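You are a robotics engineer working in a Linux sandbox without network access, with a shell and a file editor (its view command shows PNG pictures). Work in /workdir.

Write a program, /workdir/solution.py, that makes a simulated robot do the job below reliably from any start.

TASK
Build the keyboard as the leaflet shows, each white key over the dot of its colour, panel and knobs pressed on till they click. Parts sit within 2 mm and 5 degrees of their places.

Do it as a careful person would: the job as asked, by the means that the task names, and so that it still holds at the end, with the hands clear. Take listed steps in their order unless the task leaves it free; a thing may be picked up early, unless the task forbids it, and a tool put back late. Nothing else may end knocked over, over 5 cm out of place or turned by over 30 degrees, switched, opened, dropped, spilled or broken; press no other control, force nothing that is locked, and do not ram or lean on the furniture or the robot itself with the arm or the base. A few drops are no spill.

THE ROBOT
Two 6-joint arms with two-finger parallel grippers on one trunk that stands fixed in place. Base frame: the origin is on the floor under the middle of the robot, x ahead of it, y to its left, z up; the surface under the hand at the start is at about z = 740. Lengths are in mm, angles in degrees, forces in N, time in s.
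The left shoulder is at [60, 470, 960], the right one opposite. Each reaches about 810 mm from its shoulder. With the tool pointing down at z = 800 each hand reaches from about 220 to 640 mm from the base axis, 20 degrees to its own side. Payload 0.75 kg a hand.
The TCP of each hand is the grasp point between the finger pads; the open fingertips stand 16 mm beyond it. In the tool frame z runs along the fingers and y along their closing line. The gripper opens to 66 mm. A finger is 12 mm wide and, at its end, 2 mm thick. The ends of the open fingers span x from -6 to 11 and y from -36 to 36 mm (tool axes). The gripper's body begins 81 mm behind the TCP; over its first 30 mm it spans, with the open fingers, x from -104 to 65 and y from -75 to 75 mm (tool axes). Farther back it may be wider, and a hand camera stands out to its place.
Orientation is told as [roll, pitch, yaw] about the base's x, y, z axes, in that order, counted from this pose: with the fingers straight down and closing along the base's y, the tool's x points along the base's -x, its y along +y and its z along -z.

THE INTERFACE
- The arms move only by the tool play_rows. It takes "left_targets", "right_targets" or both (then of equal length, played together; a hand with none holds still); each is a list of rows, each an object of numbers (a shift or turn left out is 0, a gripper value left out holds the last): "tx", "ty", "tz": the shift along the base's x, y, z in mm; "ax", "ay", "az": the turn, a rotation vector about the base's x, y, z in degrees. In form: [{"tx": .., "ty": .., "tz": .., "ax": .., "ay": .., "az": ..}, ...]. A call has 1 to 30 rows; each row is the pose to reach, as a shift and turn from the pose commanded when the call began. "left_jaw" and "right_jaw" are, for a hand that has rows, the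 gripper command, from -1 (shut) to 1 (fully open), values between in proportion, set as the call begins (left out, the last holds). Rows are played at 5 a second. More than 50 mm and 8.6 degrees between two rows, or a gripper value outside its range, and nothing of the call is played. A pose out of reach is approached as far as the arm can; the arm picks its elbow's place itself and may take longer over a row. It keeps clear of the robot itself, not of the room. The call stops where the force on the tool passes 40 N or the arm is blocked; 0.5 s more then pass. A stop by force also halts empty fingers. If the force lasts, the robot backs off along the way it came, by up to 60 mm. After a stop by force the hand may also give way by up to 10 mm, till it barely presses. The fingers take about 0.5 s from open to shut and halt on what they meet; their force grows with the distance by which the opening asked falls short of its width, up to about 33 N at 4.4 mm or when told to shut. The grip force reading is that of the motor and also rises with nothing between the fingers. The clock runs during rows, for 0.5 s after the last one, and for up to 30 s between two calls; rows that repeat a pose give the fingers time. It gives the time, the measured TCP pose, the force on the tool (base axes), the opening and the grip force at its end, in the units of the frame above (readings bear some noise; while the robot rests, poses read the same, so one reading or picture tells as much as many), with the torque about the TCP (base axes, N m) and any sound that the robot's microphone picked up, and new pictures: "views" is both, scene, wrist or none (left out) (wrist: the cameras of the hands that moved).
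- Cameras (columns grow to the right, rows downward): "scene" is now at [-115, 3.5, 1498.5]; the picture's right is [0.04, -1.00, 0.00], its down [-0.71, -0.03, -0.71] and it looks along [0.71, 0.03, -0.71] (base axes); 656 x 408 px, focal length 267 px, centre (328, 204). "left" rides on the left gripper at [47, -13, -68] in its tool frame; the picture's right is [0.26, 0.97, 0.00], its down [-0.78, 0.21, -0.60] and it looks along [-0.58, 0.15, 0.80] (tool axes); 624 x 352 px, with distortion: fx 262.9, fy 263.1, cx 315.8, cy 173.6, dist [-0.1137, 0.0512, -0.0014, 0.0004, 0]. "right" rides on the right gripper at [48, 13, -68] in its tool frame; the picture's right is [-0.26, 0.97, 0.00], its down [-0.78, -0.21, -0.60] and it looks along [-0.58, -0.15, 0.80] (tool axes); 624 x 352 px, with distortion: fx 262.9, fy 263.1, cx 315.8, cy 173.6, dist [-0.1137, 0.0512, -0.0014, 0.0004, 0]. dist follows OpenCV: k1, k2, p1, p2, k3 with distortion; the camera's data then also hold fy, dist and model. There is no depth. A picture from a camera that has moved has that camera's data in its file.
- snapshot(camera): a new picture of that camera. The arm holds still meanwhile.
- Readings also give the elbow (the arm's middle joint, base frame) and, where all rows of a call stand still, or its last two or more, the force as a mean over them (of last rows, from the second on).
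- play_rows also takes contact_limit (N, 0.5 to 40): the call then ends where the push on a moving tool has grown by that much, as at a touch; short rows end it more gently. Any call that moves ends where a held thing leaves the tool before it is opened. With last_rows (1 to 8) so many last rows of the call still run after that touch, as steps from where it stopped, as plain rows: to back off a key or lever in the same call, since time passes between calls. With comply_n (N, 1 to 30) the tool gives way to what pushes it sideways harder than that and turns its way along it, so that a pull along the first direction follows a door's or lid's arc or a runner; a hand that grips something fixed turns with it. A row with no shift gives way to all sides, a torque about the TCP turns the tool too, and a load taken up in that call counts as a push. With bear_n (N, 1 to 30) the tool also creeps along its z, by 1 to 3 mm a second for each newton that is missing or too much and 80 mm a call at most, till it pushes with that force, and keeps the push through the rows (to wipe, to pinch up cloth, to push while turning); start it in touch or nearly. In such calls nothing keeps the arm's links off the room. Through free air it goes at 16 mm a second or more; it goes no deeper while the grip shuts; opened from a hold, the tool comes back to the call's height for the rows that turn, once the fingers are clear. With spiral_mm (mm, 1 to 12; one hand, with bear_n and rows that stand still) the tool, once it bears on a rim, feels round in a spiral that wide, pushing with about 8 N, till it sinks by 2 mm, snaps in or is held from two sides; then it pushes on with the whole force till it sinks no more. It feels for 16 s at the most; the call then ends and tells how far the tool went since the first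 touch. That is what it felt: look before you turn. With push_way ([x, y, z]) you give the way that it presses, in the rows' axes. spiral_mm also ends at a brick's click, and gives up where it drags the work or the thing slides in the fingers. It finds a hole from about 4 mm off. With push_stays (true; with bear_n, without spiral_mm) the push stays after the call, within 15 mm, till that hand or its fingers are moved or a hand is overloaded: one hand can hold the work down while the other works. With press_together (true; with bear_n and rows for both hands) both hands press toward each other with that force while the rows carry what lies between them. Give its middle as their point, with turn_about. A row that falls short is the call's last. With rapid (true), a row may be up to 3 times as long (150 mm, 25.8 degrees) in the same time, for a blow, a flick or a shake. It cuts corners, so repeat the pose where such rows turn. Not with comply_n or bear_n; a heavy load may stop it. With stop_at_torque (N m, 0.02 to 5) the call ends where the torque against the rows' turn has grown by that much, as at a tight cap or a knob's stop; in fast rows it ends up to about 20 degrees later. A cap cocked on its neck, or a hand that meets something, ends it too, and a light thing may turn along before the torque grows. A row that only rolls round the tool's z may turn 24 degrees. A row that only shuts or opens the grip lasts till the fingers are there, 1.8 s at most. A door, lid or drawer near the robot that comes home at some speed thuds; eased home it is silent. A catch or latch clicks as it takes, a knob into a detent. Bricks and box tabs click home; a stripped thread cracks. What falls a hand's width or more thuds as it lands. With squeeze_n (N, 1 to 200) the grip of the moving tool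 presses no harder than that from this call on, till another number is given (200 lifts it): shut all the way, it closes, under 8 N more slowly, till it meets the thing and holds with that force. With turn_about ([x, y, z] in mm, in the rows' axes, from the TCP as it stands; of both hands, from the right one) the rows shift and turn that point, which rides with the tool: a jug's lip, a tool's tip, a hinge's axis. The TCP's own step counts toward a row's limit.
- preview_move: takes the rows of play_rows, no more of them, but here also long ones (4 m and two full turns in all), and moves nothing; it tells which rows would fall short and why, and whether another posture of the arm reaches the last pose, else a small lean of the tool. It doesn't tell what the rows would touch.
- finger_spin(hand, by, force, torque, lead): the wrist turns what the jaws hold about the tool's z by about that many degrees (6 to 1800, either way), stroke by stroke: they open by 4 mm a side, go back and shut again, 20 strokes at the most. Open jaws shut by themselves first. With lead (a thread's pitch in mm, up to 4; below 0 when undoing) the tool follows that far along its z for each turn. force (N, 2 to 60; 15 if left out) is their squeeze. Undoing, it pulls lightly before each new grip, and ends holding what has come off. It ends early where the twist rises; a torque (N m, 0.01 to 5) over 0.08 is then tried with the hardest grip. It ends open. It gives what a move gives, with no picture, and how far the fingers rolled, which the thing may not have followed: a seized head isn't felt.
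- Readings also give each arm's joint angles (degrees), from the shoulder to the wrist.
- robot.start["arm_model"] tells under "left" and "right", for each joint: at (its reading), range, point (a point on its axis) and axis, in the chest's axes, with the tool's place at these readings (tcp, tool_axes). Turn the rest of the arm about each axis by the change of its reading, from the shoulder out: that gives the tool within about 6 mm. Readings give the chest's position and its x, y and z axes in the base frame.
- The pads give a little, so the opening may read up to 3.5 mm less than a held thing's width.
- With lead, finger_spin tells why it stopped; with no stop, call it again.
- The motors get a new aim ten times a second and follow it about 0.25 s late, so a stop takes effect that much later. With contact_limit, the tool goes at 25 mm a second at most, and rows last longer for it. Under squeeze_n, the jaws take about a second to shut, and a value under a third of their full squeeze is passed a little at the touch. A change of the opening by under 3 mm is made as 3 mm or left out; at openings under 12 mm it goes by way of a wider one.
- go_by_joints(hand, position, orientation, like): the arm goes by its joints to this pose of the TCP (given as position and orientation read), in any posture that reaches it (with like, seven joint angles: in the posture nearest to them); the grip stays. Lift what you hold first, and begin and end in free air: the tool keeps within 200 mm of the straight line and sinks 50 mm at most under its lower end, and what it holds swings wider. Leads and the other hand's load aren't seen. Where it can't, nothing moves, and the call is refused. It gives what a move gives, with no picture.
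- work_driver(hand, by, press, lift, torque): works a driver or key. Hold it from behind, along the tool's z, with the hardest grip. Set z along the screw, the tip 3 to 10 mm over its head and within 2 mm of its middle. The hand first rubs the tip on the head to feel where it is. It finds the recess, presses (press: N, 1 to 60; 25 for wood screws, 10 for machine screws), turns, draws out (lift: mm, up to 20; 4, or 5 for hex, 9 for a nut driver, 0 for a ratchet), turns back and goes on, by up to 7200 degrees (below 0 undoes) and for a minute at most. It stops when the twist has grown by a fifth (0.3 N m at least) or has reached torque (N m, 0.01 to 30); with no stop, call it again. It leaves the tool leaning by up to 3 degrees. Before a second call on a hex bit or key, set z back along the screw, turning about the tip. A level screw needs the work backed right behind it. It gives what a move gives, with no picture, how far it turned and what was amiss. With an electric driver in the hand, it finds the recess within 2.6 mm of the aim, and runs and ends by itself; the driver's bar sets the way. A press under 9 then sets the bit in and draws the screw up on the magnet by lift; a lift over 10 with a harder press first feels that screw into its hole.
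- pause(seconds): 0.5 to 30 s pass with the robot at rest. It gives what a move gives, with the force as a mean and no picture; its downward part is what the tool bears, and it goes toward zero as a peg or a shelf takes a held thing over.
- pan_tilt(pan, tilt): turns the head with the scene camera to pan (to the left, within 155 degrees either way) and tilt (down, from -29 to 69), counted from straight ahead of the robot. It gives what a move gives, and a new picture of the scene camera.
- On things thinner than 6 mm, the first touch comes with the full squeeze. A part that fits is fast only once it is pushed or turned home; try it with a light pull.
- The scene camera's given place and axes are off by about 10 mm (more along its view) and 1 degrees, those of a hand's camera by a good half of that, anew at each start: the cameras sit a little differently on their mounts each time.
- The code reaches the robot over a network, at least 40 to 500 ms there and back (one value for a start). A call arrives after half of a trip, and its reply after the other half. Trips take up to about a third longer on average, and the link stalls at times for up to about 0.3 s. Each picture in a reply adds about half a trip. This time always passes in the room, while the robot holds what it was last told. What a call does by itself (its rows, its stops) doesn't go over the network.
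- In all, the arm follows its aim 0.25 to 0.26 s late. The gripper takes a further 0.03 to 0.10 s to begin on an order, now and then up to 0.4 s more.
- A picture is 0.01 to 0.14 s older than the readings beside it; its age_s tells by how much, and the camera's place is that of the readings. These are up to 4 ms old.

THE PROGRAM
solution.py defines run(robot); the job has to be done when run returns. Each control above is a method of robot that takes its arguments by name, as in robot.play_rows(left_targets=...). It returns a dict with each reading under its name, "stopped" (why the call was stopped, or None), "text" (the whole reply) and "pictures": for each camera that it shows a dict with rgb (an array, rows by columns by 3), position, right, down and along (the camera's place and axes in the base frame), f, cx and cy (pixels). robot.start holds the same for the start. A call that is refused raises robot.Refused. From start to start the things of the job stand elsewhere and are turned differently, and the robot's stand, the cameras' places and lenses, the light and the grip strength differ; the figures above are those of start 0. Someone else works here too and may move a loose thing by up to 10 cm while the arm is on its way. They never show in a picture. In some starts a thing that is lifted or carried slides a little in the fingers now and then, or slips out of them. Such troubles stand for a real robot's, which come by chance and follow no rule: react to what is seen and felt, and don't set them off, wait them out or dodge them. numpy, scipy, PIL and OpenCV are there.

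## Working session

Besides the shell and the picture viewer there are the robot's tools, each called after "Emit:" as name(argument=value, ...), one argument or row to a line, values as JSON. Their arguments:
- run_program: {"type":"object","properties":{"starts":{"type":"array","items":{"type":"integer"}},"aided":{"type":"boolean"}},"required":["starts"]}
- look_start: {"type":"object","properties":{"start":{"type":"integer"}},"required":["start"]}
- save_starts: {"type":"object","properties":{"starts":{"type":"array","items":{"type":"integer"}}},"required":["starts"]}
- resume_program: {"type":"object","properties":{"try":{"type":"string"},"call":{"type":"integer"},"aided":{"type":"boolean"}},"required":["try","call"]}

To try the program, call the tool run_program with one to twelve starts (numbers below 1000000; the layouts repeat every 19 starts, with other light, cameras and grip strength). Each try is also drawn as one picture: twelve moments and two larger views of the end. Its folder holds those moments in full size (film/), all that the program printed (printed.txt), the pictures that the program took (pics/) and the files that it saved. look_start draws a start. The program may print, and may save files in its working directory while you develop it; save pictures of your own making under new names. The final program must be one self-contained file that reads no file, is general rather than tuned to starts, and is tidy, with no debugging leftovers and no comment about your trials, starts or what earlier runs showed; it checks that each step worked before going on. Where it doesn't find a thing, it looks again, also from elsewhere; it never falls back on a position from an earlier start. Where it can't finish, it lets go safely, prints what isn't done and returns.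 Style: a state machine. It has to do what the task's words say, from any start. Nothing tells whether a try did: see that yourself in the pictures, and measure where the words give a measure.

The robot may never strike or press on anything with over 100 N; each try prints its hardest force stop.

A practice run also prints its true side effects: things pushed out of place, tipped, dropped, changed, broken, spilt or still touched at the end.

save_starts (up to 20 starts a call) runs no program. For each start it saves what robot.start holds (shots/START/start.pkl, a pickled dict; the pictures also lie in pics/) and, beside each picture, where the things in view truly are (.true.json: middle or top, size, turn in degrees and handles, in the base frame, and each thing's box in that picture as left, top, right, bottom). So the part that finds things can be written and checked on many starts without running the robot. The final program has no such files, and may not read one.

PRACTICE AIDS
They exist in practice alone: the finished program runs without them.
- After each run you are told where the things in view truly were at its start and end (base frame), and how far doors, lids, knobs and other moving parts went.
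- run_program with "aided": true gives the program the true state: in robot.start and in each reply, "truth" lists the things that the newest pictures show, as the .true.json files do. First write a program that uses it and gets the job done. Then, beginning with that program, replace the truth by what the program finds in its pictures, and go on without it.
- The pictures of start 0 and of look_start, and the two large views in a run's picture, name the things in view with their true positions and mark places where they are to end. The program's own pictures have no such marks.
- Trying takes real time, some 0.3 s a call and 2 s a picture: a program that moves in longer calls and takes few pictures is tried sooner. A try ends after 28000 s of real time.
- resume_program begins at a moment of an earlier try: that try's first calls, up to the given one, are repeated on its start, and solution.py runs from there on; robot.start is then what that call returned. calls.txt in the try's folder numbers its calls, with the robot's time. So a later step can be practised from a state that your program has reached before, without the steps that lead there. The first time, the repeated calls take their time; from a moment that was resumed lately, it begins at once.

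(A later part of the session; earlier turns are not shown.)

```bash
cd /workdir && cat src/00_head.py src/10_frames.py src/25_parts.py src/40_arm.py
```

```text
"""Builds the toy keyboard: contact strip, white keys, black keys, wheel, panel and knobs.

Lengths are in mm and angles in degrees. Poses are 4x4 matrices in the robot's base frame.
"""
import copy
import functools
import itertools

import cv2
import numpy as np
from scipy.optimize import least_squares
from scipy.spatial import ConvexHull, cKDTree
from scipy.spatial.transform import Rotation


# ---------------------------------------------------------------- frames

SAME = np.eye(4)


def frame(position, axes):
    pose = np.eye(4)
    pose[:3, :3], pose[:3, 3] = axes, position
    return pose


def shift(x=0.0, y=0.0, z=0.0):
    pose = np.eye(4)
    pose[:3, 3] = x, y, z
    return pose


def turn(axis, angle):
    i, j = {'x': (1, 2), 'y': (2, 0), 'z': (0, 1)}[axis]
    pose = np.eye(4)
    pose[i, i] = pose[j, j] = np.cos(np.radians(angle))
    pose[j, i] = np.sin(np.radians(angle))
    pose[i, j] = -pose[j, i]
    return pose


def twist(motion):
    """The pose for a shift and a rotation vector."""
    return frame(motion[:3], cv2.Rodrigues(np.radians(motion[3:6]))[0])


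def untwist(pose):
    return np.r_[pose[:3, 3], Rotation.from_matrix(pose[:3, :3]).as_rotvec(degrees=True)]


def inv(pose):
    return frame(-pose[:3, :3].T @ pose[:3, 3], pose[:3, :3].T)


def apply(pose, points):
    return np.asarray(points, float) @ pose[:3, :3].T + pose[:3, 3]


def norm(vectors):
    return np.linalg.norm(vectors, axis=-1)


def heading(vector):
    return np.degrees(np.arctan2(vector[1], vector[0]))


def angle_between(a, b):
    return np.degrees(np.arccos(np.clip(np.dot(a, b) / (norm(a) * norm(b)), -1, 1)))


# ---------------------------------------------------------------- the kit
# The case's frame lies on its floor in the middle of the row of dots, x to the back, y to the left.
# Each part's frame has the same axes when the part is in its place.

MAT_Z = 749.0
MAT_LEVEL, TABLE_LEVEL = -10.5, -19.5
MAT = box(-113, 222, -348, 393, TABLE_LEVEL, MAT_LEVEL)
TABLE = box(-150, 290, -565, 600, -99, 99)
RAIL_Z = 9.6
PIN_Z = 21.9
DECK_Z = 27.1
FRONT_PINS = [(3.5 - i) * 23.5 for i in range(8)]
REAR_PINS = [86.95, 58.75, 30.55, 16.79, -10.07, -36.93, -63.79, -82.25]
BLACK_PINS = [72.85, 44.65, 3.36, -23.5, -50.36]
SHAFTS = [60.0, 0.0, -60.0]

CASE_WALLS = [box(-20.5, -15.7, -102.7, 148.8, 0, 11.4), box(-15.7, 148.7, -102.7, -95.8, 0, 27.1),
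              box(-15.7, 84.1, 143.5, 148.8, 0, 15.0), box(-15.7, 84.1, 95.7, 101.7, 0, 23.3),
              box(84.1, 148.7, 95.7, 148.8, 0, 27.1), box(113.4, 148.7, -95.8, 95.7, 0, DECK_Z)]
CASE_BASE = box(-20.5, 148.7, -102.7, 148.8, -10.5, 0)
CASE = Shape([CASE_BASE] + CASE_WALLS
             + [box(x - 3.9, x + 3.9, -93.9, 93.9, 0, RAIL_Z) for x in (20, 44, 102)]
             + [box(x0, x1, y - 2.5, y + 2.5, 0, 28.5) for x0, x1 in ((21.5, 28.2), (39.2, 45.9)) for y in (111.3, 133.3)]
             + [cylinder(128, y, radius, DECK_Z, top, count=12) for y in SHAFTS for radius, top in ((4.5, 35), (3, 47.3))],
             [ring(0, y, 0, 7.4) for y in FRONT_PINS], step=4.0)
CASE_HULL = Shape([box(-20.5, 148.7, -102.7, 148.8, -10.5, 11.4), box(-15.7, 148.7, -102.7, 101.7, 11.4, DECK_Z),
                   box(20, 148.7, 101.7, 148.8, 11.4, DECK_Z)], step=50)
CASE_LAYERS = [(Shape([CASE_BASE]), -1), (Shape(CASE_WALLS), 1)]


def white_key(offset, tail):
    return Shape([box(-34, 13.7, -11, 11, 0, 15.7), box(13.7, 91, offset - tail / 2, offset + tail / 2, 0, 15.7)],
                 [ring(-18.1, 0, 15.7, 7.45), ring(0, 0, 0, 1.9, -1), ring(82, offset, 0, 1.9, -1)], tone=1)


WHITE_KEYS = [white_key(rear - front, tail) for front, rear, tail in zip(FRONT_PINS, REAR_PINS, [12.6] * 3 + [11.95] * 4 + [22])]
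BLACK_KEY = Shape([box(-9, 67, -5.9, 5.9, 0, 15.8),
                   Solid(rectangle(-8.8, 44.7, -5.75, 5.75), 15.8, 26.8, roof=rectangle(-3.1, 44.7, -5.3, 5.3))], step=2.0)
STRIP = Shape([box(-6.9, 6.9, -92, 92, 0, 5.9)], [ring(0, y, 5.9, 2.2) for y in (-86, 86)])
STRIP_CLOSE_UP = Shape(STRIP.solids, [ring(0, y, 5.9, 2.2) for y in (-86, 86)] + [ring(0, 12.75 * k, 8.55, 2.7) for k in range(-6, 7)])
PANEL = Shape([box(-36.7, 17.3, -93.4, 93.4, 0, 7.7)], [ring(0, y, 7.7, 4.6) for y in SHAFTS], tone=1)
KNOB = Shape([cylinder(0, 0, 9.6, 0, 15.6)], [ring(0, 0, 16.4, 7.2)], tone=-1, step=2.0)
WHEEL = Shape([cylinder(0, 0, 19.8, -6.7, 6.7, turn('x', 90), 32), cylinder(0, 0, 3, -14, 14, turn('x', 90), 12)], tone=-1)
# ---------------------------------------------------------------- the arms

UPPER_ARM, FOREARM, WRIST_TO_TCP = (60.0, 300.0), 300.0, 199.7
JOINT_LOW = np.array([-150.0, -60.0, 26.0, -160.0, 12.0, -168.0])
JOINT_HIGH = np.array([150.0, 68.8, 165.0, 160.0, 120.0, 168.0])
HALF_SLACK = np.array([0.13, 0.83, 0.35, 0.11, 0.18, 0.17])
RUN_UP = np.array([0.15, 0.45, 0.3, 0.3, 0.3, 0.4])
EASY_ROOM = np.array([10.0, 10.0, 25.0, 15.0, 15.0, 12.0])
STIFFNESS = np.radians([300.0, 248.0, 232.0, 60.0, 500.0, 500.0]) * 1000
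PARKED = np.array([-15.0, 5, 105, 0, 65, -80])
DOWN = turn('y', 180)
DOWNWARD = np.array([0.0, 0.0, -1.0])
TIP = (4.25, 0.0, 16.1)
OPEN = 66.0
# Balls round the hand and wrist (middle, radius) that the robot keeps off its platform's front edge (x, z).
BALLS = np.array([(3, 34, -5, 34), (3, -34, -5, 34), (1, 30, -71, 62), (1, -30, -71, 62), (-92, 0, -113, 43), (0, 0, -203, 67)])
PLATFORM_EDGE = np.array([[157.0], [830.0]])

MOUNTS = {side: frame((47.6, 12.55 * s, -68.15), Rotation.from_matrix(
    [[-0.256 * s, -0.7757, -0.5769], [0.9667, -0.2055 * s, -0.1528 * s], [0, -0.5968, 0.8024]]).as_matrix())
    for side, s in (('left', -1), ('right', 1))}

# One finger in the tool's frame, y counted from its inner face: its straight edges, and two hulls.
FINGER_EDGES = [((8.8, 2.73, 14.69), (17.31, 19.73, -24.57), 30), ((7.2, -0.08, 16.2), (1.4, -0.13, 16.13), 6),
                ((-1.24, 0.05, 14.28), (-19.61, 5.18, -35.83), 30)]
FINGER_HULLS = [np.array([(9.1, 0, 16.2), (9.1, 2.1, 16.2), (-0.6, 0, 16.1), (-0.6, 2.1, 16.1), (19.4, 24.2, -34.8),
                          (22.4, 6.6, -34.8), (-30.3, 8.2, -65), (-30.3, 25, -65)]),
                np.array([(x, y, z) for y in (6.9, 26.2) for x, z in
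                          [*circle(15.7, -50.7, 13.2, 16), (-20, -55), (15.7, -78), (18.5, -33)]])]
FINGER_PLANES = [ConvexHull(hull).equations for hull in FINGER_HULLS]
BODY = np.array([(x, y, -81) for x in np.linspace(-30, 30, 6) for y in np.linspace(-75, 75, 14)]
                + [(x, y, z) for x, z in ((-42, -81), (-54, -81), (-66, -81), (-78, -85), (-91, -90), (-104, -95),
                                          (-104, -108), (-104, -121), (-104, -135)) for y in np.linspace(-33, 33, 7)]
                + [(x, y, z) for x, z in ((40, -72), (48, -65), (57, -59), (66, -68), (66, -80)) for y in np.linspace(-26, 26, 6)])
FINGER = np.concatenate([np.linspace(FINGER_HULLS[0][i], FINGER_HULLS[0][j], n) for i, j, n in
                         ((0, 2, 4), (1, 3, 4), (0, 5, 14), (1, 4, 14), (2, 6, 22), (3, 7, 22))])
TRAVEL_Z = 828.0


def both_fingers(points, width):
    points = points + (0, width / 2, 0)
    return points, points * (1, -1, 1)


def hand_points(width):
    return np.concatenate([BODY, *both_fingers(FINGER, width)])


def platform_gap(tools):
    beyond = np.maximum(tools[..., 0:3:2, :3] @ BALLS[:, :3].T + tools[..., 0:3:2, 3:] - PLATFORM_EDGE, 0)
    return (np.hypot(beyond[..., 0, :], beyond[..., 1, :]) - BALLS[:, 3]).min(-1)


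def finger_gap(points, width):
    """How far points in the tool's frame lie outside the fingers."""
    points = np.stack([points[..., 0], np.abs(points[..., 1]) - width / 2, points[..., 2]], -1)
    return np.min([(points @ planes[:, :3].T + planes[:, 3]).max(-1) for planes in FINGER_PLANES], 0)


class FingerOutline:
    """The fingers' straight edges at one opening, in the form that `Fit` takes."""
    solids, tone = (), 0

    def __init__(self, width):
        self.samples = np.array([np.r_[point, (line[1] - line[0]) / norm(line[1] - line[0]), 0, 0, -1, 0, 0, -1, 0]
                                 for edge in FINGER_EDGES
                                 for line in both_fingers(np.linspace(*edge), width) for point in line])


def hand_axes(yaw, lean):
    """Fingers down, turned by yaw; a lean brings the camera on top."""
    return turn('z', yaw) @ turn('y', lean) @ DOWN


class Blocked(Exception):
    """A move was stopped or could not be made."""


class Arm:
    """One arm with its calibration, driven in joint space with the joints' slack made up for."""

    def __init__(self, robot, side):
        self.robot, self.side = robot, side
        self.sign = -1 if side == 'left' else 1
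        self.shoulder = np.array([60.0, -470.0 * self.sign, 960.0])
        self.offsets, self.seat, self.mount = np.zeros(6), SAME, MOUNTS[side]
        self.trim, self.way = np.zeros(6), np.ones(6)
        self.load, self.clicks = None, 0
        self.read(robot.start)
        self.meant, self.aim = self.joints, self.forward(self.joints + self.sag(self.joints))

    def forward(self, q):
        s = self.sign
        return (shift(*self.shoulder) @ turn('z', s * q[0]) @ turn('y', q[1]) @ shift(UPPER_ARM[0], 0, UPPER_ARM[1])
                @ turn('y', q[2]) @ shift(z=FOREARM) @ turn('z', s * q[3]) @ turn('y', q[4]) @ turn('z', s * q[5])
                @ shift(z=WRIST_TO_TCP))

    def inverse(self, pose):
        """The joints' angles for a pose or a stack of poses."""
        x, y, z = np.moveaxis(pose[..., :3, 3] - pose[..., :3, 2] * WRIST_TO_TCP - self.shoulder, -1, 0)
        upper, crook, swing = np.hypot(*UPPER_ARM), np.arctan2(*UPPER_ARM), np.arctan2(y, x)
        bend = np.arccos(np.clip((x * x + y * y + z * z - upper ** 2 - FOREARM ** 2) / (2 * upper * FOREARM), -1, 1))
        lift = np.arctan2(np.hypot(x, y), z) - np.arctan2(FOREARM * np.sin(bend), upper + FOREARM * np.cos(bend))
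        rows = np.moveaxis(pose[..., :3, :3], (-2, -1), (0, 1))
        ahead, side = np.cos(swing) * rows[0] + np.sin(swing) * rows[1], np.cos(swing) * rows[1] - np.sin(swing) * rows[0]
        under = np.cos(lift + bend) * ahead - np.sin(lift + bend) * rows[2]
        along = np.sin(lift + bend) * ahead + np.cos(lift + bend) * rows[2]
        return np.degrees(np.stack([self.sign * swing, lift - crook, bend + crook, self.sign * np.arctan2(side[2], under[2]),
                                    np.arccos(np.clip(along[2], -1, 1)), self.sign * np.arctan2(along[1], -along[0])], -1))

    def sag(self, q):
        """What gravity asks of the command beyond the joints' angles."""
        return np.array([0, -0.94 * np.sin(np.radians(q[1])) - 0.97, -0.53 * np.sin(np.radians(q[1] + q[2])), 0, 0.08, 0])

    def read(self, reply):
        self.reply = reply
        axes = Rotation.from_euler('xyz', reply[self.side + '_orientation'], degrees=True).as_matrix()
        self.reading = frame(reply[self.side + '_position'], axes @ DOWN[:3, :3])
        self.joints = self.inverse(self.reading)
        self.width = reply[self.side + '_width']
        self.clicks += any(sound in str(reply.get('heard')) for sound in ('snap', 'click'))

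    @property
    def holding(self):
        return self.load is not None and self.width > self.load.width - 5

    def tool_at(self, q):
        return self.forward(q + self.offsets) @ self.seat

    @property
    def tool(self):
        return self.tool_at(self.joints)

    def solve(self, tool):
        return self.inverse(tool @ inv(self.seat)) - self.offsets

    def strain(self, tools, rise=70.0):
        """How near poses, and the same poses raised, bring the joints to their limits or the hand to the robot's platform."""
        q = np.stack([self.solve(tools), self.solve(shift(z=rise) @ tools)])
        room, gap = np.minimum(q - JOINT_LOW, JOINT_HIGH - q).min(0), platform_gap(tools)
        strain = (np.clip(1 - room / EASY_ROOM, 0, 1) ** 2).sum(-1) + np.clip((45 - gap) / 25, 0, None) ** 2
        return np.where((room.min(-1) > 0) & (gap > 14), strain, np.inf)

    def view(self):
        """The hand camera's picture of the last reply, or a new one."""
        if self.side not in self.reply.get('pictures', ()):
            self.play([self.aim], views='wrist')
        view = View(self.reply['pictures'][self.side], self.tool @ self.mount)
        view.joints, view.width = self.joints, self.width
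        self.mask_fingers(view)
        return view

    def mask_fingers(self, view):
        fingers = np.zeros_like(view.free)
        for hull in FINGER_HULLS:
            for points in both_fingers(hull, self.width):
                fill_hull(fingers, view.project(apply(self.tool, points)), 1)
        view.free[cv2.dilate(fingers, np.ones((9, 9), np.uint8)) > 0] = 0

    def play(self, aims, width=None, **options):
        """Plays commanded poses as rows, with more rows between those that lie far apart."""
        rows, last = [], self.aim
        for aim in aims:
            step = untwist(inv(last) @ aim)
            count = int(max(norm(step[:3]) / 48, norm(step[3:]) / 8.3)) + 1
            rows += [last @ twist(step * (k + 1) / count) for k in range(count)]
            last = aim
        if width is not None:
            options[self.side + '_jaw'] = float(np.clip(width / OPEN * 2 - 1, -1, 1))
        views = options.pop('views', 'none')
        while rows:
            chunk, rows = rows[:30], rows[30:]
            moves = [np.r_[row[:3, 3] - self.aim[:3, 3], untwist(row @ inv(self.aim))[3:]] for row in chunk]
            options[self.side + '_targets'] = [dict(zip(('tx', 'ty', 'tz', 'ax', 'ay', 'az'), move.tolist())) for move in moves]
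            self.read(self.robot.play_rows(views='none' if rows else views, **options))
            self.aim = chunk[-1]
            if self.reply['stopped'] or 'out of reach' in self.reply['text']:
                self.aim = self.forward(self.joints + self.sag(self.joints))
                raise Blocked(self.reply['stopped'] or 'out of reach')

    def command(self, q, way):
        slack = HALF_SLACK + (0, 0.59 * np.sin(np.radians(max(q[1], 0))), 0, 0, 0, 0)
        return self.forward(q + self.sag(q) + self.trim + slack * way)

    def follow(self, path, then=(), way=None, rest=1, learn=0.5, **options):
        """Leads the joints along a path, taking up each joint's slack where it turns round.

        The angles in `then` follow with the slack taken up in the given way.
        """
        last, aims = self.joints, []
        for q in path:
            moving = np.abs(q - last) > 0.015
            self.way = np.where(moving, np.sign(q - last), self.way)
            aims.append(self.command(q, self.way))
            last = np.where(moving, q, last)
        for last in then:
            self.way = way
            aims.append(self.command(last, way))
        self.play(aims + aims[-1:] * rest, **options)
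        self.meant, self.trim = last, self.trim + learn * (last - self.joints)

    def poise(self, tool, down=DOWNWARD, lead=(), **options):
        """Comes to rest just short of a pose, with every joint's slack taken up as for a descent through it."""
        q = self.solve(tool)
        rate = self.solve(shift(*down) @ tool) - q
        way = np.where(rate >= 0, 1.0, -1.0)
        step = 4 * rate + way * RUN_UP
        trim, before = self.trim, np.inf
        for _ in range(4):
            self.follow([*lead, *[q - 2 * step] * 3], [q - 1.5 * step, q - step], way, 2, 0.8, **options)
            lead, beyond = (), self.joints - q
            foreseen = self.tool_at(q + np.where(beyond * way > 0, beyond, 0.2 * (beyond + step)))
            if norm(apply(foreseen, TIP) - apply(tool, TIP)) < 0.9:
                break
            short = (apply(self.tool_at(self.meant), TIP) - apply(self.tool, TIP)) @ down
            if short > max(5, 0.7 * before):
                self.trim = trim
                raise Blocked('something is in the way')
            before = short

    def sink(self, tool, drop, down=DOWNWARD, **options):
        """Goes on from being poised, through the pose and by `drop` beyond it, without turning a joint round.

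        It aims a little short, then makes up for what the readings lack. Tells by how much it stays short.
        """
        def lag():
            return drop - (apply(self.tool, TIP) - apply(tool, TIP)) @ down

        below = [self.solve(shift(*depth * down) @ tool) for depth in np.linspace(0, drop - 0.8, int(drop / 3.5) + 2)]
        self.follow([], [*np.linspace(self.meant, below[0], 4)[1:3], *below], self.way, 2, 0)
        self.deepen(np.clip(lag(), 0, 3.5) * (lag() < 6), down, **options)
        return lag()

    def deepen(self, depth, down=DOWNWARD, **options):
        tool = self.tool_at(self.meant)
        below = [self.solve(shift(*step * down) @ tool) for step in np.linspace(0, depth, int(depth / 3.5) + 2)[1:]]
        self.follow([], below, self.way, 1, 0, **options)

    def press(self, tool, force):
        """Bears straight down at the fingertips, asking of each joint what makes it give its share of the force.

        Most of the shoulder's slack is left out, since taking it up would read as a force.
        """
        q = self.solve(tool)
        levers = np.array([apply(self.tool_at(q + step), TIP)[2] - apply(tool, TIP)[2] for step in 0.1 * np.eye(6)]) / np.radians(0.1)
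        give = -force * levers / STIFFNESS
        way = np.where(np.abs(levers) > 15, np.sign(give), np.sign(self.way)) * (1, 0.3, 1, 1, 1, 1)
        self.follow([], [q + give * 0.8, q + give], way, 2, 0)

    def straight(self, start, goal, step):
        motion = untwist(inv(start) @ goal)
        count = int(max(norm(motion[:3]) / step, norm(motion[3:]) * 5 / step)) + 1
        return [self.solve(start @ twist(motion * (k + 1) / count)) for k in range(count)]

    def line(self, tool, step=12.0, **options):
        """Moves the tool straight to a pose."""
        self.follow(self.straight(self.tool, tool, step), **options)

    def lifted(self, tool):
        """The pose, raised till the hand and its load are at travelling height and clear of the platform."""
        points = hand_points(OPEN)
        if self.load is not None:
            points = np.r_[points, apply(self.load.held, self.load.shape.corners)]
        tool = shift(z=max(0.0, TRAVEL_Z - apply(tool, points)[:, 2].min())) @ tool
        while platform_gap(tool) < 14:
            tool = shift(z=4) @ tool
        return tool

    def route(self, tool):
        """The path up to travelling height, across by the joints, and down to a pose."""
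        here = self.tool
        up, over = self.lifted(here), self.lifted(tool)
        start, goal = self.solve(up), self.solve(over)
        poses = [self.tool_at(start + (goal - start) * t) for t in np.linspace(0, 1, 9)]
        steps = np.array([untwist(inv(a) @ b) for a, b in zip(poses, poses[1:])])
        count = int(8 * max(norm(steps[:, :3]).max() / 42, norm(steps[:, 3:]).max() / 7.5)) + 1
        path = self.straight(here, up, 20.0) if up[2, 3] > here[2, 3] + 1 else []
        for t in np.r_[0.4, np.arange(1, count + 1) + 0.1, count + 0.7, count + 1] / (count + 1):
            path.append(self.solve(self.lifted(self.tool_at(start + (goal - start) * t))))
        return path + (self.straight(over, tool, 15.0) if over[2, 3] > tool[2, 3] + 1 else [])

    def travel(self, tool, **options):
        self.follow(self.route(tool), **options)

    def park(self):
        if np.abs(self.joints - PARKED).max() > 5:
            self.travel(self.tool_at(PARKED))

    def grip(self, width, rows=2, **options):
        self.play([self.aim] * rows, width=width, **options)

    def looking(self, target, distance, axes):
        """The tool's poses that show a point in the clear part of the picture, and the camera's rays to it."""
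        rays = (axes @ self.mount)[..., :3, :3] @ (0, -0.17, 0.985)
        tools = axes.copy()
        tools[..., :3, 3] = target - distance * rays - axes[..., :3, :3] @ self.mount[:3, 3]
        return tools, rays
```

```bash
cd /workdir && cat src/60_finding.py
```

```text
# ---------------------------------------------------------------- finding the loose parts

# How much of the red, green and blue light each key's dot takes away.
DOTS = [(0.28, 1.18, 1.29), (0.06, 0.49, 0.95), (0.03, 0.14, 0.85), (0.87, 0.49, 0.89),
        (1.07, 0.40, 0.42), (1.02, 0.79, 0.38), (0.63, 0.97, 0.43), (0.01, 0.26, 0.19)]
PALE = WHITE_KEYS + [STRIP, PANEL]
TIPPED = {BLACK_KEY: (90, -90), WHEEL: (68, -68), STRIP: (), PANEL: (),
          **{key: (25, -25, 90, -90, 180) for key in WHITE_KEYS}}
FLOORS = {STRIP: (8, 0), PANEL: (8, 0), WHEEL: (1.5,)}
SPIN_AXIS = {KNOB: 2, WHEEL: 1}
# The share of its edges that a part usually shows; black on black, many don't.
CLARITY = {BLACK_KEY: 0.85, WHEEL: 0.72}
CLOSE = 240.0
KNOB_AXES = [SAME, turn('y', 180)] + [turn('z', yaw) @ turn('y', tilt) for tilt in (30, 60, 90, 120) for yaw in range(0, 360, 30)]


class Thing:
    """A part that was seen. `sure` is false for a white key whose dot has not been read; a `fallen` one lies in or against the case."""

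    def __init__(self, shape, pose, quality, sure=True, distance=0.0, square=True, fallen=False):
        self.shape, self.pose, self.quality, self.sure = shape, squared(shape, pose) if square else pose, quality, sure
        self.fallen = fallen
        self.distance, self.rank = distance, quality + 0.2 * sure - distance / 1000

    @property
    def middle(self):
        return apply(self.pose, self.shape.middle)

    @property
    def bottom(self):
        return apply(self.pose, self.shape.corners)[:, 2].min()

    @property
    def on_stand(self):
        return self.shape in (STRIP, PANEL, WHEEL) and self.pose[2, 2] > 0.98 and self.bottom > MAT_Z + (-3 if self.shape is WHEEL else 4)

    def overlaps(self, other):
        core = self.shape.middle + np.linspace(-0.4, 0.4, 21)[:, None] * (self.shape.high - self.shape.low) * longest(self.shape)
        level = shift(z=other.middle[2] - self.middle[2]) @ self.pose
        return (other.shape.depth(apply(inv(other.pose) @ level, core)) > -2).mean() > 0.25


def longest(shape):
    return np.eye(3)[np.argmax(shape.high - shape.low)]


def squared(shape, pose):
    """Of the poses in which a symmetric part looks the same, the plainest."""
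    if shape in (STRIP, WHEEL) and pose[1, 1] < 0:
        pose = pose @ turn('z', 180)
    if shape is WHEEL:
        return pose @ turn('y', np.degrees(np.arctan2(pose[2, 0], pose[2, 2])))
    if shape is KNOB:
        way = pose[0, :2] if abs(pose[2, 2]) > 0.8 else (pose[2, 1], -pose[2, 0])
        return pose @ turn('z', heading(way))
    return pose


def resting(shape, axes, x, y, floor):
    """The pose with these axes whose middle is over a point and whose lowest corner is on a floor."""
    middle = apply(axes, shape.middle)
    return shift(x - middle[0], y - middle[1], floor - apply(axes, shape.corners)[:, 2].min()) @ axes


def freedom(shape, pose, across, height, tilt, yaw):
    """A spread that is given for level and upright ways, in the shape's own frame."""
    upright = pose[2, :3] ** 2
    spread = np.r_[across ** (1 - upright) * height ** upright, tilt ** (1 - upright) * yaw ** upright]
    if shape in SPIN_AXIS:
        spread[3 + SPIN_AXIS[shape]] = 0.001
    if shape is STRIP:
        spread[4] = 0.1
    return spread


def mark_mismatch(view, shape, pose):
    """How unlike its own a white key's dot or a knob's end looks (under 1: like it), or None if that isn't in sight."""
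    def colour(x, radius, z):
        pixels = view.project(apply(pose, np.c_[circle(x, 0, radius, 16), np.full(16, z)]))
        free = view.is_free(pixels)
        return np.maximum(np.median(view.colours(pixels[None, free])[0], 0), 1) if free.mean() > 0.7 else None

    ray = apply(inv(pose), view.pose[:3, 3]) - shape.middle
    facing = ray[2] / norm(ray)
    if shape in WHITE_KEYS and facing > 0.35:
        white, dot = colour(1.0, 5.8, 15.7), colour(-18.1, 5.8, 15.7)
        if white is not None and dot is not None:
            taken, own = np.log(white / dot) + 1e-6, DOTS[WHITE_KEYS.index(shape)]
            return max(angle_between(taken, own) / 14, abs(np.log(norm(taken) / norm(own))) / 1.25)
    end = colour(0, 4.5, 16.0 * (facing > 0)) if shape is KNOB and abs(facing) > 0.3 else None
    if end is None:
        return None
    body = view.paint(np.zeros_like(view.free), shape, pose)
    around = cv2.dilate(body, np.ones((15, 15))) > body
    middling = max(0.42 * np.median(view.rgb[around, 1]), 1.7 * np.percentile(view.rgb[body > 0, 1], 20))
    return (middling / end[1]) ** np.sign(facing)


def capped(views, pose):
    """Whether the views bear out which end of a knob is its cap."""
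    mismatches = [mismatch for mismatch in (mark_mismatch(view, KNOB, pose) for view in views) if mismatch is not None]
    return np.prod(mismatches) < 1


class Search:
    """Finds parts in one view: light and dark patches are matched with outlines, then fitted edge by edge."""

    def __init__(self, view, bench):
        self.view, self.bench, self.known, self.hints = view, bench, bench.fixtures(), []
        self.scale = view.f / norm(view.ground(view.centre - (0, 50), MAT_Z) - view.pose[:3, 3])
        ground = view.ground(np.indices(view.free.shape)[::-1].transpose(1, 2, 0), MAT_Z + 3)
        inland = bench.inland(ground)
        self.rim = inland < 0
        self.open = view.free * (inland > -18) * (norm(ground - view.pose[:3, 3]) < 1.8 * (view.pose[2, 3] - MAT_Z))
        for shape, pose in self.known:
            self.cover(shape, pose)
        red, green, blue = cv2.split(cv2.GaussianBlur(view.rgb, (0, 0), 0.7).clip(8, 255))
        usual = np.median(green[self.open > 0]) if self.open.any() else 128
        around = cv2.medianBlur(np.uint8(np.where(self.open > 0, green, usual)), min(int(70 * self.scale), 120) * 2 + 1)
        contrast = np.log(green / around)
        warmth, greenness = np.log((red + 10) / (blue + 10)), np.log((green + 10) / np.sqrt((red + 10) * (blue + 10)))
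        mat = (self.open > 0) & (np.abs(warmth) < 0.2) & (np.abs(contrast) < 0.1)
        warmth -= np.median(warmth[mat]) if mat.sum() > 2000 else 0
        grey = np.minimum((0.32 - np.abs(warmth - 0.03)) / 0.06, (0.11 - np.abs(greenness - 0.02)) / 0.03)
        self.light = np.minimum((contrast - 0.15) / 0.08, grey).clip(-1, 1).astype(np.float32)
        brown = np.minimum((0.5 - np.abs(warmth - 0.2)) / 0.1, (0.16 - np.abs(greenness - 0.04)) / 0.04)
        self.dark = np.min([(-0.42 - contrast) / 0.3, brown, inland - 8], 0).clip(-1, 1).astype(np.float32)

    def cover(self, shape, pose):
        self.open[cv2.dilate(self.view.paint(np.zeros_like(self.open), shape, pose), np.ones((5, 5))) > 0] = 0

    def shows(self, place):
        return self.view.is_free(self.view.project(place + np.c_[circle(0, 0, 15, 8), np.zeros(8)])).all()

    def patches(self, evidence):
        """Each patch that nothing known explains, the largest first: its place, its area and whether it runs off the table."""
        solid = cv2.morphologyEx(np.uint8(evidence > 0) * self.open, cv2.MORPH_OPEN, np.ones((int(2.5 * self.scale) + 2,) * 2))
        count, labels, stats, centres = cv2.connectedComponentsWithStats(solid)
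        for k in sorted(range(1, count), key=lambda k: -stats[k, 4]):
            place = self.view.ground(centres[k], MAT_Z + 10)
            away = place - self.view.pose[:3, 3]
            area = stats[k, 4] * (away @ self.view.pose[:3, 2]) ** 3 / self.view.f ** 2 / -away[2]
            if area * (evidence[labels == k] > 0.7).mean() > 70:
                yield place, area, k in labels[self.rim]

    def lying(self, shape, axes, place, lift=0):
        pose = resting(shape, axes, *place[:2], 0)
        return shift(z=self.bench.floor(apply(pose, shape.corners)).mean() + lift) @ pose

    def outlines(self, shape, poses, reach):
        evidence = (self.light if shape in PALE else self.dark) * self.open
        return match(self.view, evidence, [(shape, 1)], poses, int(reach * self.scale) + 1, top_only=shape in PALE)

    def fill(self, shape, pose):
        """The part of the outline that is in sight, and the part of that which has the shape's tone."""
        stamp = self.view.paint(np.zeros_like(self.open), shape, pose, top_only=shape in PALE) * self.open > 0
        pixels = self.view.project(apply(pose, shape.samples[:, :3]))
        seen = self.view.is_free(pixels).mean() * stamp.any()
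        if shape is KNOB:
            evidence = np.maximum(self.light, self.dark) if (self.dark[stamp] > 0).sum() > 0.06 * stamp.sum() else self.dark
        else:
            evidence = self.light if shape in PALE else self.dark
        return seen, (evidence[stamp] > -0.5).sum() / (stamp.sum() + 1)

    def fit(self, shape, pose, tries=3):
        """The thing that a guess leads to. One view tells height and tilt only for pale parts, or from close by."""
        distance = norm(apply(pose, shape.middle) - self.view.pose[:3, 3])
        spread = freedom(shape, pose, 8, *((6, 5) if shape in PALE else (1.5, 2) if distance < CLOSE else (0.1, 0.3)), 5)
        near = [item for item in self.known if norm(apply(item[1], item[0].middle) - pose[:3, 3]) < 60 + norm(item[0].high - item[0].low)]
        fit = best_fit([(self.view, shape, near)], pose, spread, np.minimum(spread, (3, 1, 1, 2, 1, 1)), tries, (6, 4, 2.5, 2))
        seen, fill = self.fill(shape, fit.pose)
        quality = min((fit.share + fit.ends) / 2 / CLARITY.get(shape, 1), 1) * min(1, seen + 0.1) * min(1, fill / (0.7 if shape in PALE else 0.55))
        mismatch, sure = mark_mismatch(self.view, shape, fit.pose), True
        if shape in WHITE_KEYS:
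            sure = mismatch is not None and mismatch < 1
            quality *= 1 - 0.05 * mismatch if sure else 0.5 if fit.pose[2, 2] > 0.6 else 0.9
        if shape is KNOB:
            quality *= (0.85 if mismatch is None else 0.6 if mismatch > 1 else 1) * (1 - self.spill(shape, fit.pose))
        corners, ray = apply(fit.pose, shape.corners), self.view.pose[:3, 3] - fit.pose[:3, 3]
        sunk = (self.bench.floor(corners).min() - corners[:, 2]).max()
        quality *= -50 < sunk < 12 and self.bench.inland(apply(fit.pose, shape.middle)) > -5
        return Thing(shape, shift(*ray / ray[2] * max(sunk, 0)) @ fit.pose, quality, sure, distance)

    def spill(self, shape, pose):
        """The part of an outline's surroundings that is as black as the shape itself."""
        stamp = self.view.paint(np.zeros_like(self.open), shape, pose)
        inner, outer = (cv2.dilate(stamp, np.ones((2 * int(gap * self.scale) + 3,) * 2)) for gap in (2, 7))
        return (self.dark * self.open > 0.9)[outer > inner].sum() / ((outer > inner).sum() + 1) * 2

    def explain(self, shapes, model, place, reach, turns, lift=0):
        """Finds where a model's outline fits near a place, then tries the shapes there, first level, then tipped."""
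        poses = [self.lying(model, turn('z', yaw), place, lift) for yaw in turns]
        score, pose = max(self.outlines(model, poses, reach), key=lambda result: result[0], default=(0, None))
        seen, fill = self.fill(model, pose) if score > 0 else (0, 0)
        if seen < 0.6 or fill < (0.5 if model in PALE else 0.4):
            return []
        middle, yaws = apply(pose, model.middle), heading(pose[:3, 0]) + np.linspace(-0.6, 0.6, 5) * turns.step
        things = []
        for rolls in ((0,), TIPPED[model]):
            guesses = []
            for shape, roll, back in itertools.product(shapes, rolls, (0, 180)):
                poses = [self.lying(shape, turn('z', yaw + back) @ turn('x', roll), middle, lift) for yaw in yaws[::1 + (len(rolls) > 2)]]
                for score, pose in self.outlines(shape, poses, 12)[:1]:
                    mismatch = mark_mismatch(self.view, shape, pose)
                    guesses.append((score * (1 if mismatch is None else 2 if mismatch < 1.5 else 0.8), shape, pose))
            guesses.sort(key=lambda guess: -guess[0])
            things += [self.fit(shape, pose) for _, shape, pose in guesses[:2 * len(rolls)]]
            if any(thing.quality > 0.7 for thing in things):
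                break
        return things

    def light_things(self, place, area, shapes):
        things, whites = [], [shape for shape in shapes if shape in WHITE_KEYS]
        if KNOB in shapes and area < 300:
            things.append(self.fit(KNOB, self.lying(KNOB, SAME, place)))
        if PANEL in shapes and area > 4000:
            things += self.explain([PANEL], PANEL, place, 50, range(0, 180, 5), 8)
        if whites and 500 < area and not any(thing.quality > 0.7 for thing in things):
            things += self.explain(whites, WHITE_KEYS[1], place, 40, range(0, 360, 7))
        if STRIP in shapes and 500 < area and not any(thing.quality > 0.7 for thing in things):
            things += self.explain([STRIP], STRIP, place, 60, range(0, 180, 4), 8)
        return things

    def dark_things(self, place, area, shapes):
        things = []
        if BLACK_KEY in shapes and area > 150:
            things += self.explain([BLACK_KEY], BLACK_KEY, place, 35, range(0, 360, 10))
        if WHEEL in shapes and 300 < area < 3000 and not any(thing.quality > 0.8 for thing in things):
            things += self.explain([WHEEL], WHEEL, place, 15, range(0, 180, 10), 5)
        if KNOB in shapes and area < 700 and not any(thing.quality > 0.7 for thing in things):
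            for roll, yaws in ((0, [0]), (180, [0]), (90, range(0, 360, 20))):
                poses = [self.lying(KNOB, turn('z', yaw) @ turn('x', roll), place) for yaw in yaws]
                things += [self.fit(KNOB, pose, 2) for score, pose in self.outlines(KNOB, poses, 10)[:8] if score > 0]
        return things

    def find(self, shapes):
        """The things of these shapes. Patches left unexplained become hints."""
        found = []
        for evidence, explain in ((self.light, self.light_things), (self.dark, self.dark_things)):
            tried = []
            while len(tried) < 16:
                patch = next((patch for patch in self.patches(evidence) if all(norm(patch[0] - old) > 3 for old in tried)), None)
                if patch is None:
                    break
                place, area, runs_off = patch
                tried.append(place)
                best = max([] if runs_off and area > 4000 else explain(place, area, shapes), key=lambda thing: thing.quality, default=None)
                if best is not None and best.quality > 0.5:
                    found.append(best)
                    self.known.append((best.shape, best.pose))
                    self.cover(best.shape, best.pose)
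                elif not runs_off:
                    self.hints.append((place, area))
        return found


class Bench:
    """What is known of the table: the case, the parts fitted to it, the loose parts and unexplained patches."""

    def __init__(self, case):
        self.case = self.mat = case
        self.fitted, self.things, self.hints, self.stands, self.failed, self.bad_spots = [], [], [], [], [], []
        self.missing = [STRIP, *WHITE_KEYS, *[BLACK_KEY] * 5, WHEEL, PANEL, *[KNOB] * 3]

    def inland(self, points):
        """How far points lie within the part of the table that is searched."""
        return TABLE.depth(apply(inv(self.mat), points))

    def floor(self, points):
        """The height of the mat or the table under points."""
        on_mat = MAT.depth(apply(inv(self.mat), points) * (1, 1, 0) + (0, 0, MAT_LEVEL - 1)) > 0
        return self.mat[2, 3] + np.where(on_mat, MAT_LEVEL, TABLE_LEVEL)

    def by_case(self, point):
        return CASE_BASE.depth(apply(inv(self.case), point) * (1, 1, 0) - (0, 0, 5)) > -50

    def fixtures(self):
        return [(CASE_HULL, self.case)] + [(shape, self.case) for shape in self.fitted]

    def observe(self, view):
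        """Brings the list of loose things up to date with a view."""
        search = Search(view, self)
        pool, settled = [], []
        for thing in self.things:
            seen, fill = (0, 0) if thing.fallen else search.fill(thing.shape, thing.pose)
            again = [search.fit(thing.shape, thing.pose)] if seen > 0.6 else []
            gone = seen > 0.6 and again[0].distance < max(1.1 * thing.distance, 350) and max(
                [fill] + [search.fill(thing.shape, pose)[1] for _, pose in search.outlines(thing.shape, [thing.pose], 6)]) < 0.4
            if seen > 0.8 and again[0].distance < max(0.9 * thing.distance, CLOSE):
                thing.rank -= 0.2
            pool += [other for other in again if other.quality > 0.5] + [thing] * int(thing.rank > 0 and not gone)
            settled += [other for other in again if other.quality > 0.8 and other.sure]
        for thing in settled:
            search.cover(thing.shape, thing.pose)
        fresh = search.find(list(dict.fromkeys(self.missing)))
        self.things = []
        for thing in sorted(pool + fresh, key=lambda thing: -thing.rank):
            twins = sum(other.shape is thing.shape and other.sure for other in self.things)
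            if twins < self.missing.count(thing.shape) + (not thing.sure) and not any(
                    thing.overlaps(other) or other.overlaps(thing) for other in self.things):
                self.things.append(thing)
        self.hints = [hint for hint in self.hints if norm(hint[0] - view.pose[:3, 3]) > 350 or not search.shows(hint[0])]
        self.hints = [hint for hint in self.hints if all(norm(hint[0] - new[0]) > 25 for new in search.hints)] + search.hints

    def odd_places(self):
        """Where the patches lie that belong to no known thing, the largest first."""
        return [place for place, _ in sorted(self.hints, key=lambda hint: -hint[1])
                if all(thing.shape.depth(apply(inv(thing.pose), place)) < -15 for thing in self.things)]

    def doubts(self):
        """The places that call for a closer look."""
        vague = [thing for thing in self.things if thing.distance > CLOSE and (thing.quality < 0.7 or thing.pose[2, 2] < 0.9 or not thing.sure)]
        return [thing.middle for thing in vague] + self.odd_places()[:6 * (len(self.things) - len(vague) < len(self.missing))]

    def measure(self, thing, side, above):
        """Fixes a thing's pose from two views. Tells whether it was found in both."""
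        shape, others = thing.shape, self.surroundings(self.case) + [
            (other.shape, other.pose) for other in self.things if other is not thing and norm(other.middle - thing.middle) < 130]
        sights, middle = [(side, shape, others), (above, shape, others)], shift(*thing.middle)
        guesses = [thing.pose] + [middle @ turn('z', 180) @ inv(middle) @ thing.pose] * (shape in (BLACK_KEY, PANEL))
        more = [guess @ shift(*slide * longest(shape)) for guess in guesses for slide in (-24, -12, 12, 24) if shape not in SPIN_AXIS]
        if shape is KNOB:
            more = [middle @ axes @ shift(*-shape.middle) for axes in KNOB_AXES]
        fits = []
        for batch in (guesses, more):
            for guess in batch:
                spread = freedom(shape, guess, 6, 6, *((12, 12) if shape is KNOB else (5, 5)))
                fits.append(best_fit(sights, guess, spread, spread * 0.35, 2 if len(batch) > 8 else 6, (8, 5, 4, 3)))
            both = max(fits, key=lambda fit: fit.merit * (1 if shape is not KNOB or capped((side, above), fit.pose) else 0.6))
            if both.ends > 0.4 and (shape is not KNOB or both.pose[2, 2] > 0.98 and both.share > 0.65):
                break
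        pose, exact = self.settled(shape, both.pose, 3.5 if shape in PALE else 10 if shape is KNOB else 6)
        spread = freedom(shape, pose, 3, *((0.1, 0.2) if exact else (0.7, 1)), 2)
        fits = [best_fit([sight], pose, spread, spread * 0.4, 4) for sight in sights]
        self.shares = [fit.share for fit in fits]
        if min(fit.share for fit in fits) < (0.5 if shape is KNOB else 0.35):
            return False
        thing.pose = squared(shape, fits[1].pose)
        return norm(fits[0].pose[:3, 3] - fits[1].pose[:3, 3]) < 4 and (shape is not KNOB or capped((side, above), pose))

    def settled(self, shape, pose, tilt):
        """A pose that is within a tilt of lying flat on the mat, the table or a stand, made exactly so; and whether it was."""
        local = inv(self.case) @ pose
        if shape is KNOB:
            local = squared(shape, local)
        up = np.round(local[2, :3]) * (np.abs(local[2, :3]).max() > np.cos(np.radians(tilt)))
        if up.any():
            axes = frame((0, 0, 0), Rotation.align_vectors([(0, 0, 1)], [local[:3, :3] @ up])[0].as_matrix() @ local[:3, :3])
            middle = apply(local, shape.middle)
            for floor in MAT_LEVEL + np.array(FLOORS.get(shape, (0, TABLE_LEVEL - MAT_LEVEL))):
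                flat = resting(shape, axes, *middle[:2], floor)
                if abs(apply(flat, shape.middle)[2] - middle[2]) < 3.5:
                    return self.case @ flat, True
        return pose, False

    def surroundings(self, case):
        return [(shape, case) for shape in (CASE, *self.fitted)]

    def fit_case(self, view, guess, others):
        """The case's pose in a close view, from its own edges and those of the parts on it; or None."""
        items = self.surroundings(guess)
        sights = [(view, shape, [item for item in items if item[0] is not shape] + others) for shape, _ in items]
        fit = best_fit(sights, guess, (3, 3, 3, 1, 1, 1), (1.5, 1.5, 1, 0.2, 0.2, 0.2), 3)
        if fit.share < 0.58:
            wide = best_fit(sights, guess, (8, 8, 3, 1, 1, 3), (4, 4, 1, 0.2, 0.2, 1.5), 10, (8, 5, 3, 2, 2))
            fit = wide if wide.merit > 1.2 * fit.merit else fit
        self.share = fit.share
        return fit.pose if fit.share > 0.35 and fit.count > 40 else None

    def seated(self, view, shape, slot, case):
        """Whether a view shows a part in its slot, and no other pose nearby explains the view much better."""
        sights = [(view, shape, self.surroundings(case))]
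        tight = best_fit(sights, case @ slot, freedom(shape, slot, 0.5, 0.4, 0.3, 0.4), 0.3, 3, (3, 2, 2))
        free = best_fit(sights, shift(z=4) @ case @ slot, freedom(shape, slot, 0.5, 4, 2, 0.4), freedom(shape, slot, 0.3, 3, 1.5, 0.3), 10, (3, 2, 2))
        rise = seating(shape, inv(case @ slot) @ free.pose)[1]
        self.verdict = tight.share, tight.count, free.merit / (tight.merit + 1e-6), seating(shape, inv(case @ slot) @ free.pose)
        return tight.share > (0.6 if shape in PALE else 0.28) and (free.merit < 1.25 * tight.merit or rise < 2)

    def move_case(self, seen):
        motion = untwist(inv(self.case) @ seen)
        self.case = self.case @ shift(*motion[:2]) @ turn('z', motion[5])

    def take(self, thing):
        self.things.remove(thing)
        if thing.on_stand:
            self.stands.append((STANDS[thing.shape], thing.pose))

    def install(self, shape, slot):
        self.missing.remove(shape)
        self.fitted.append(shape.moved(slot))
```

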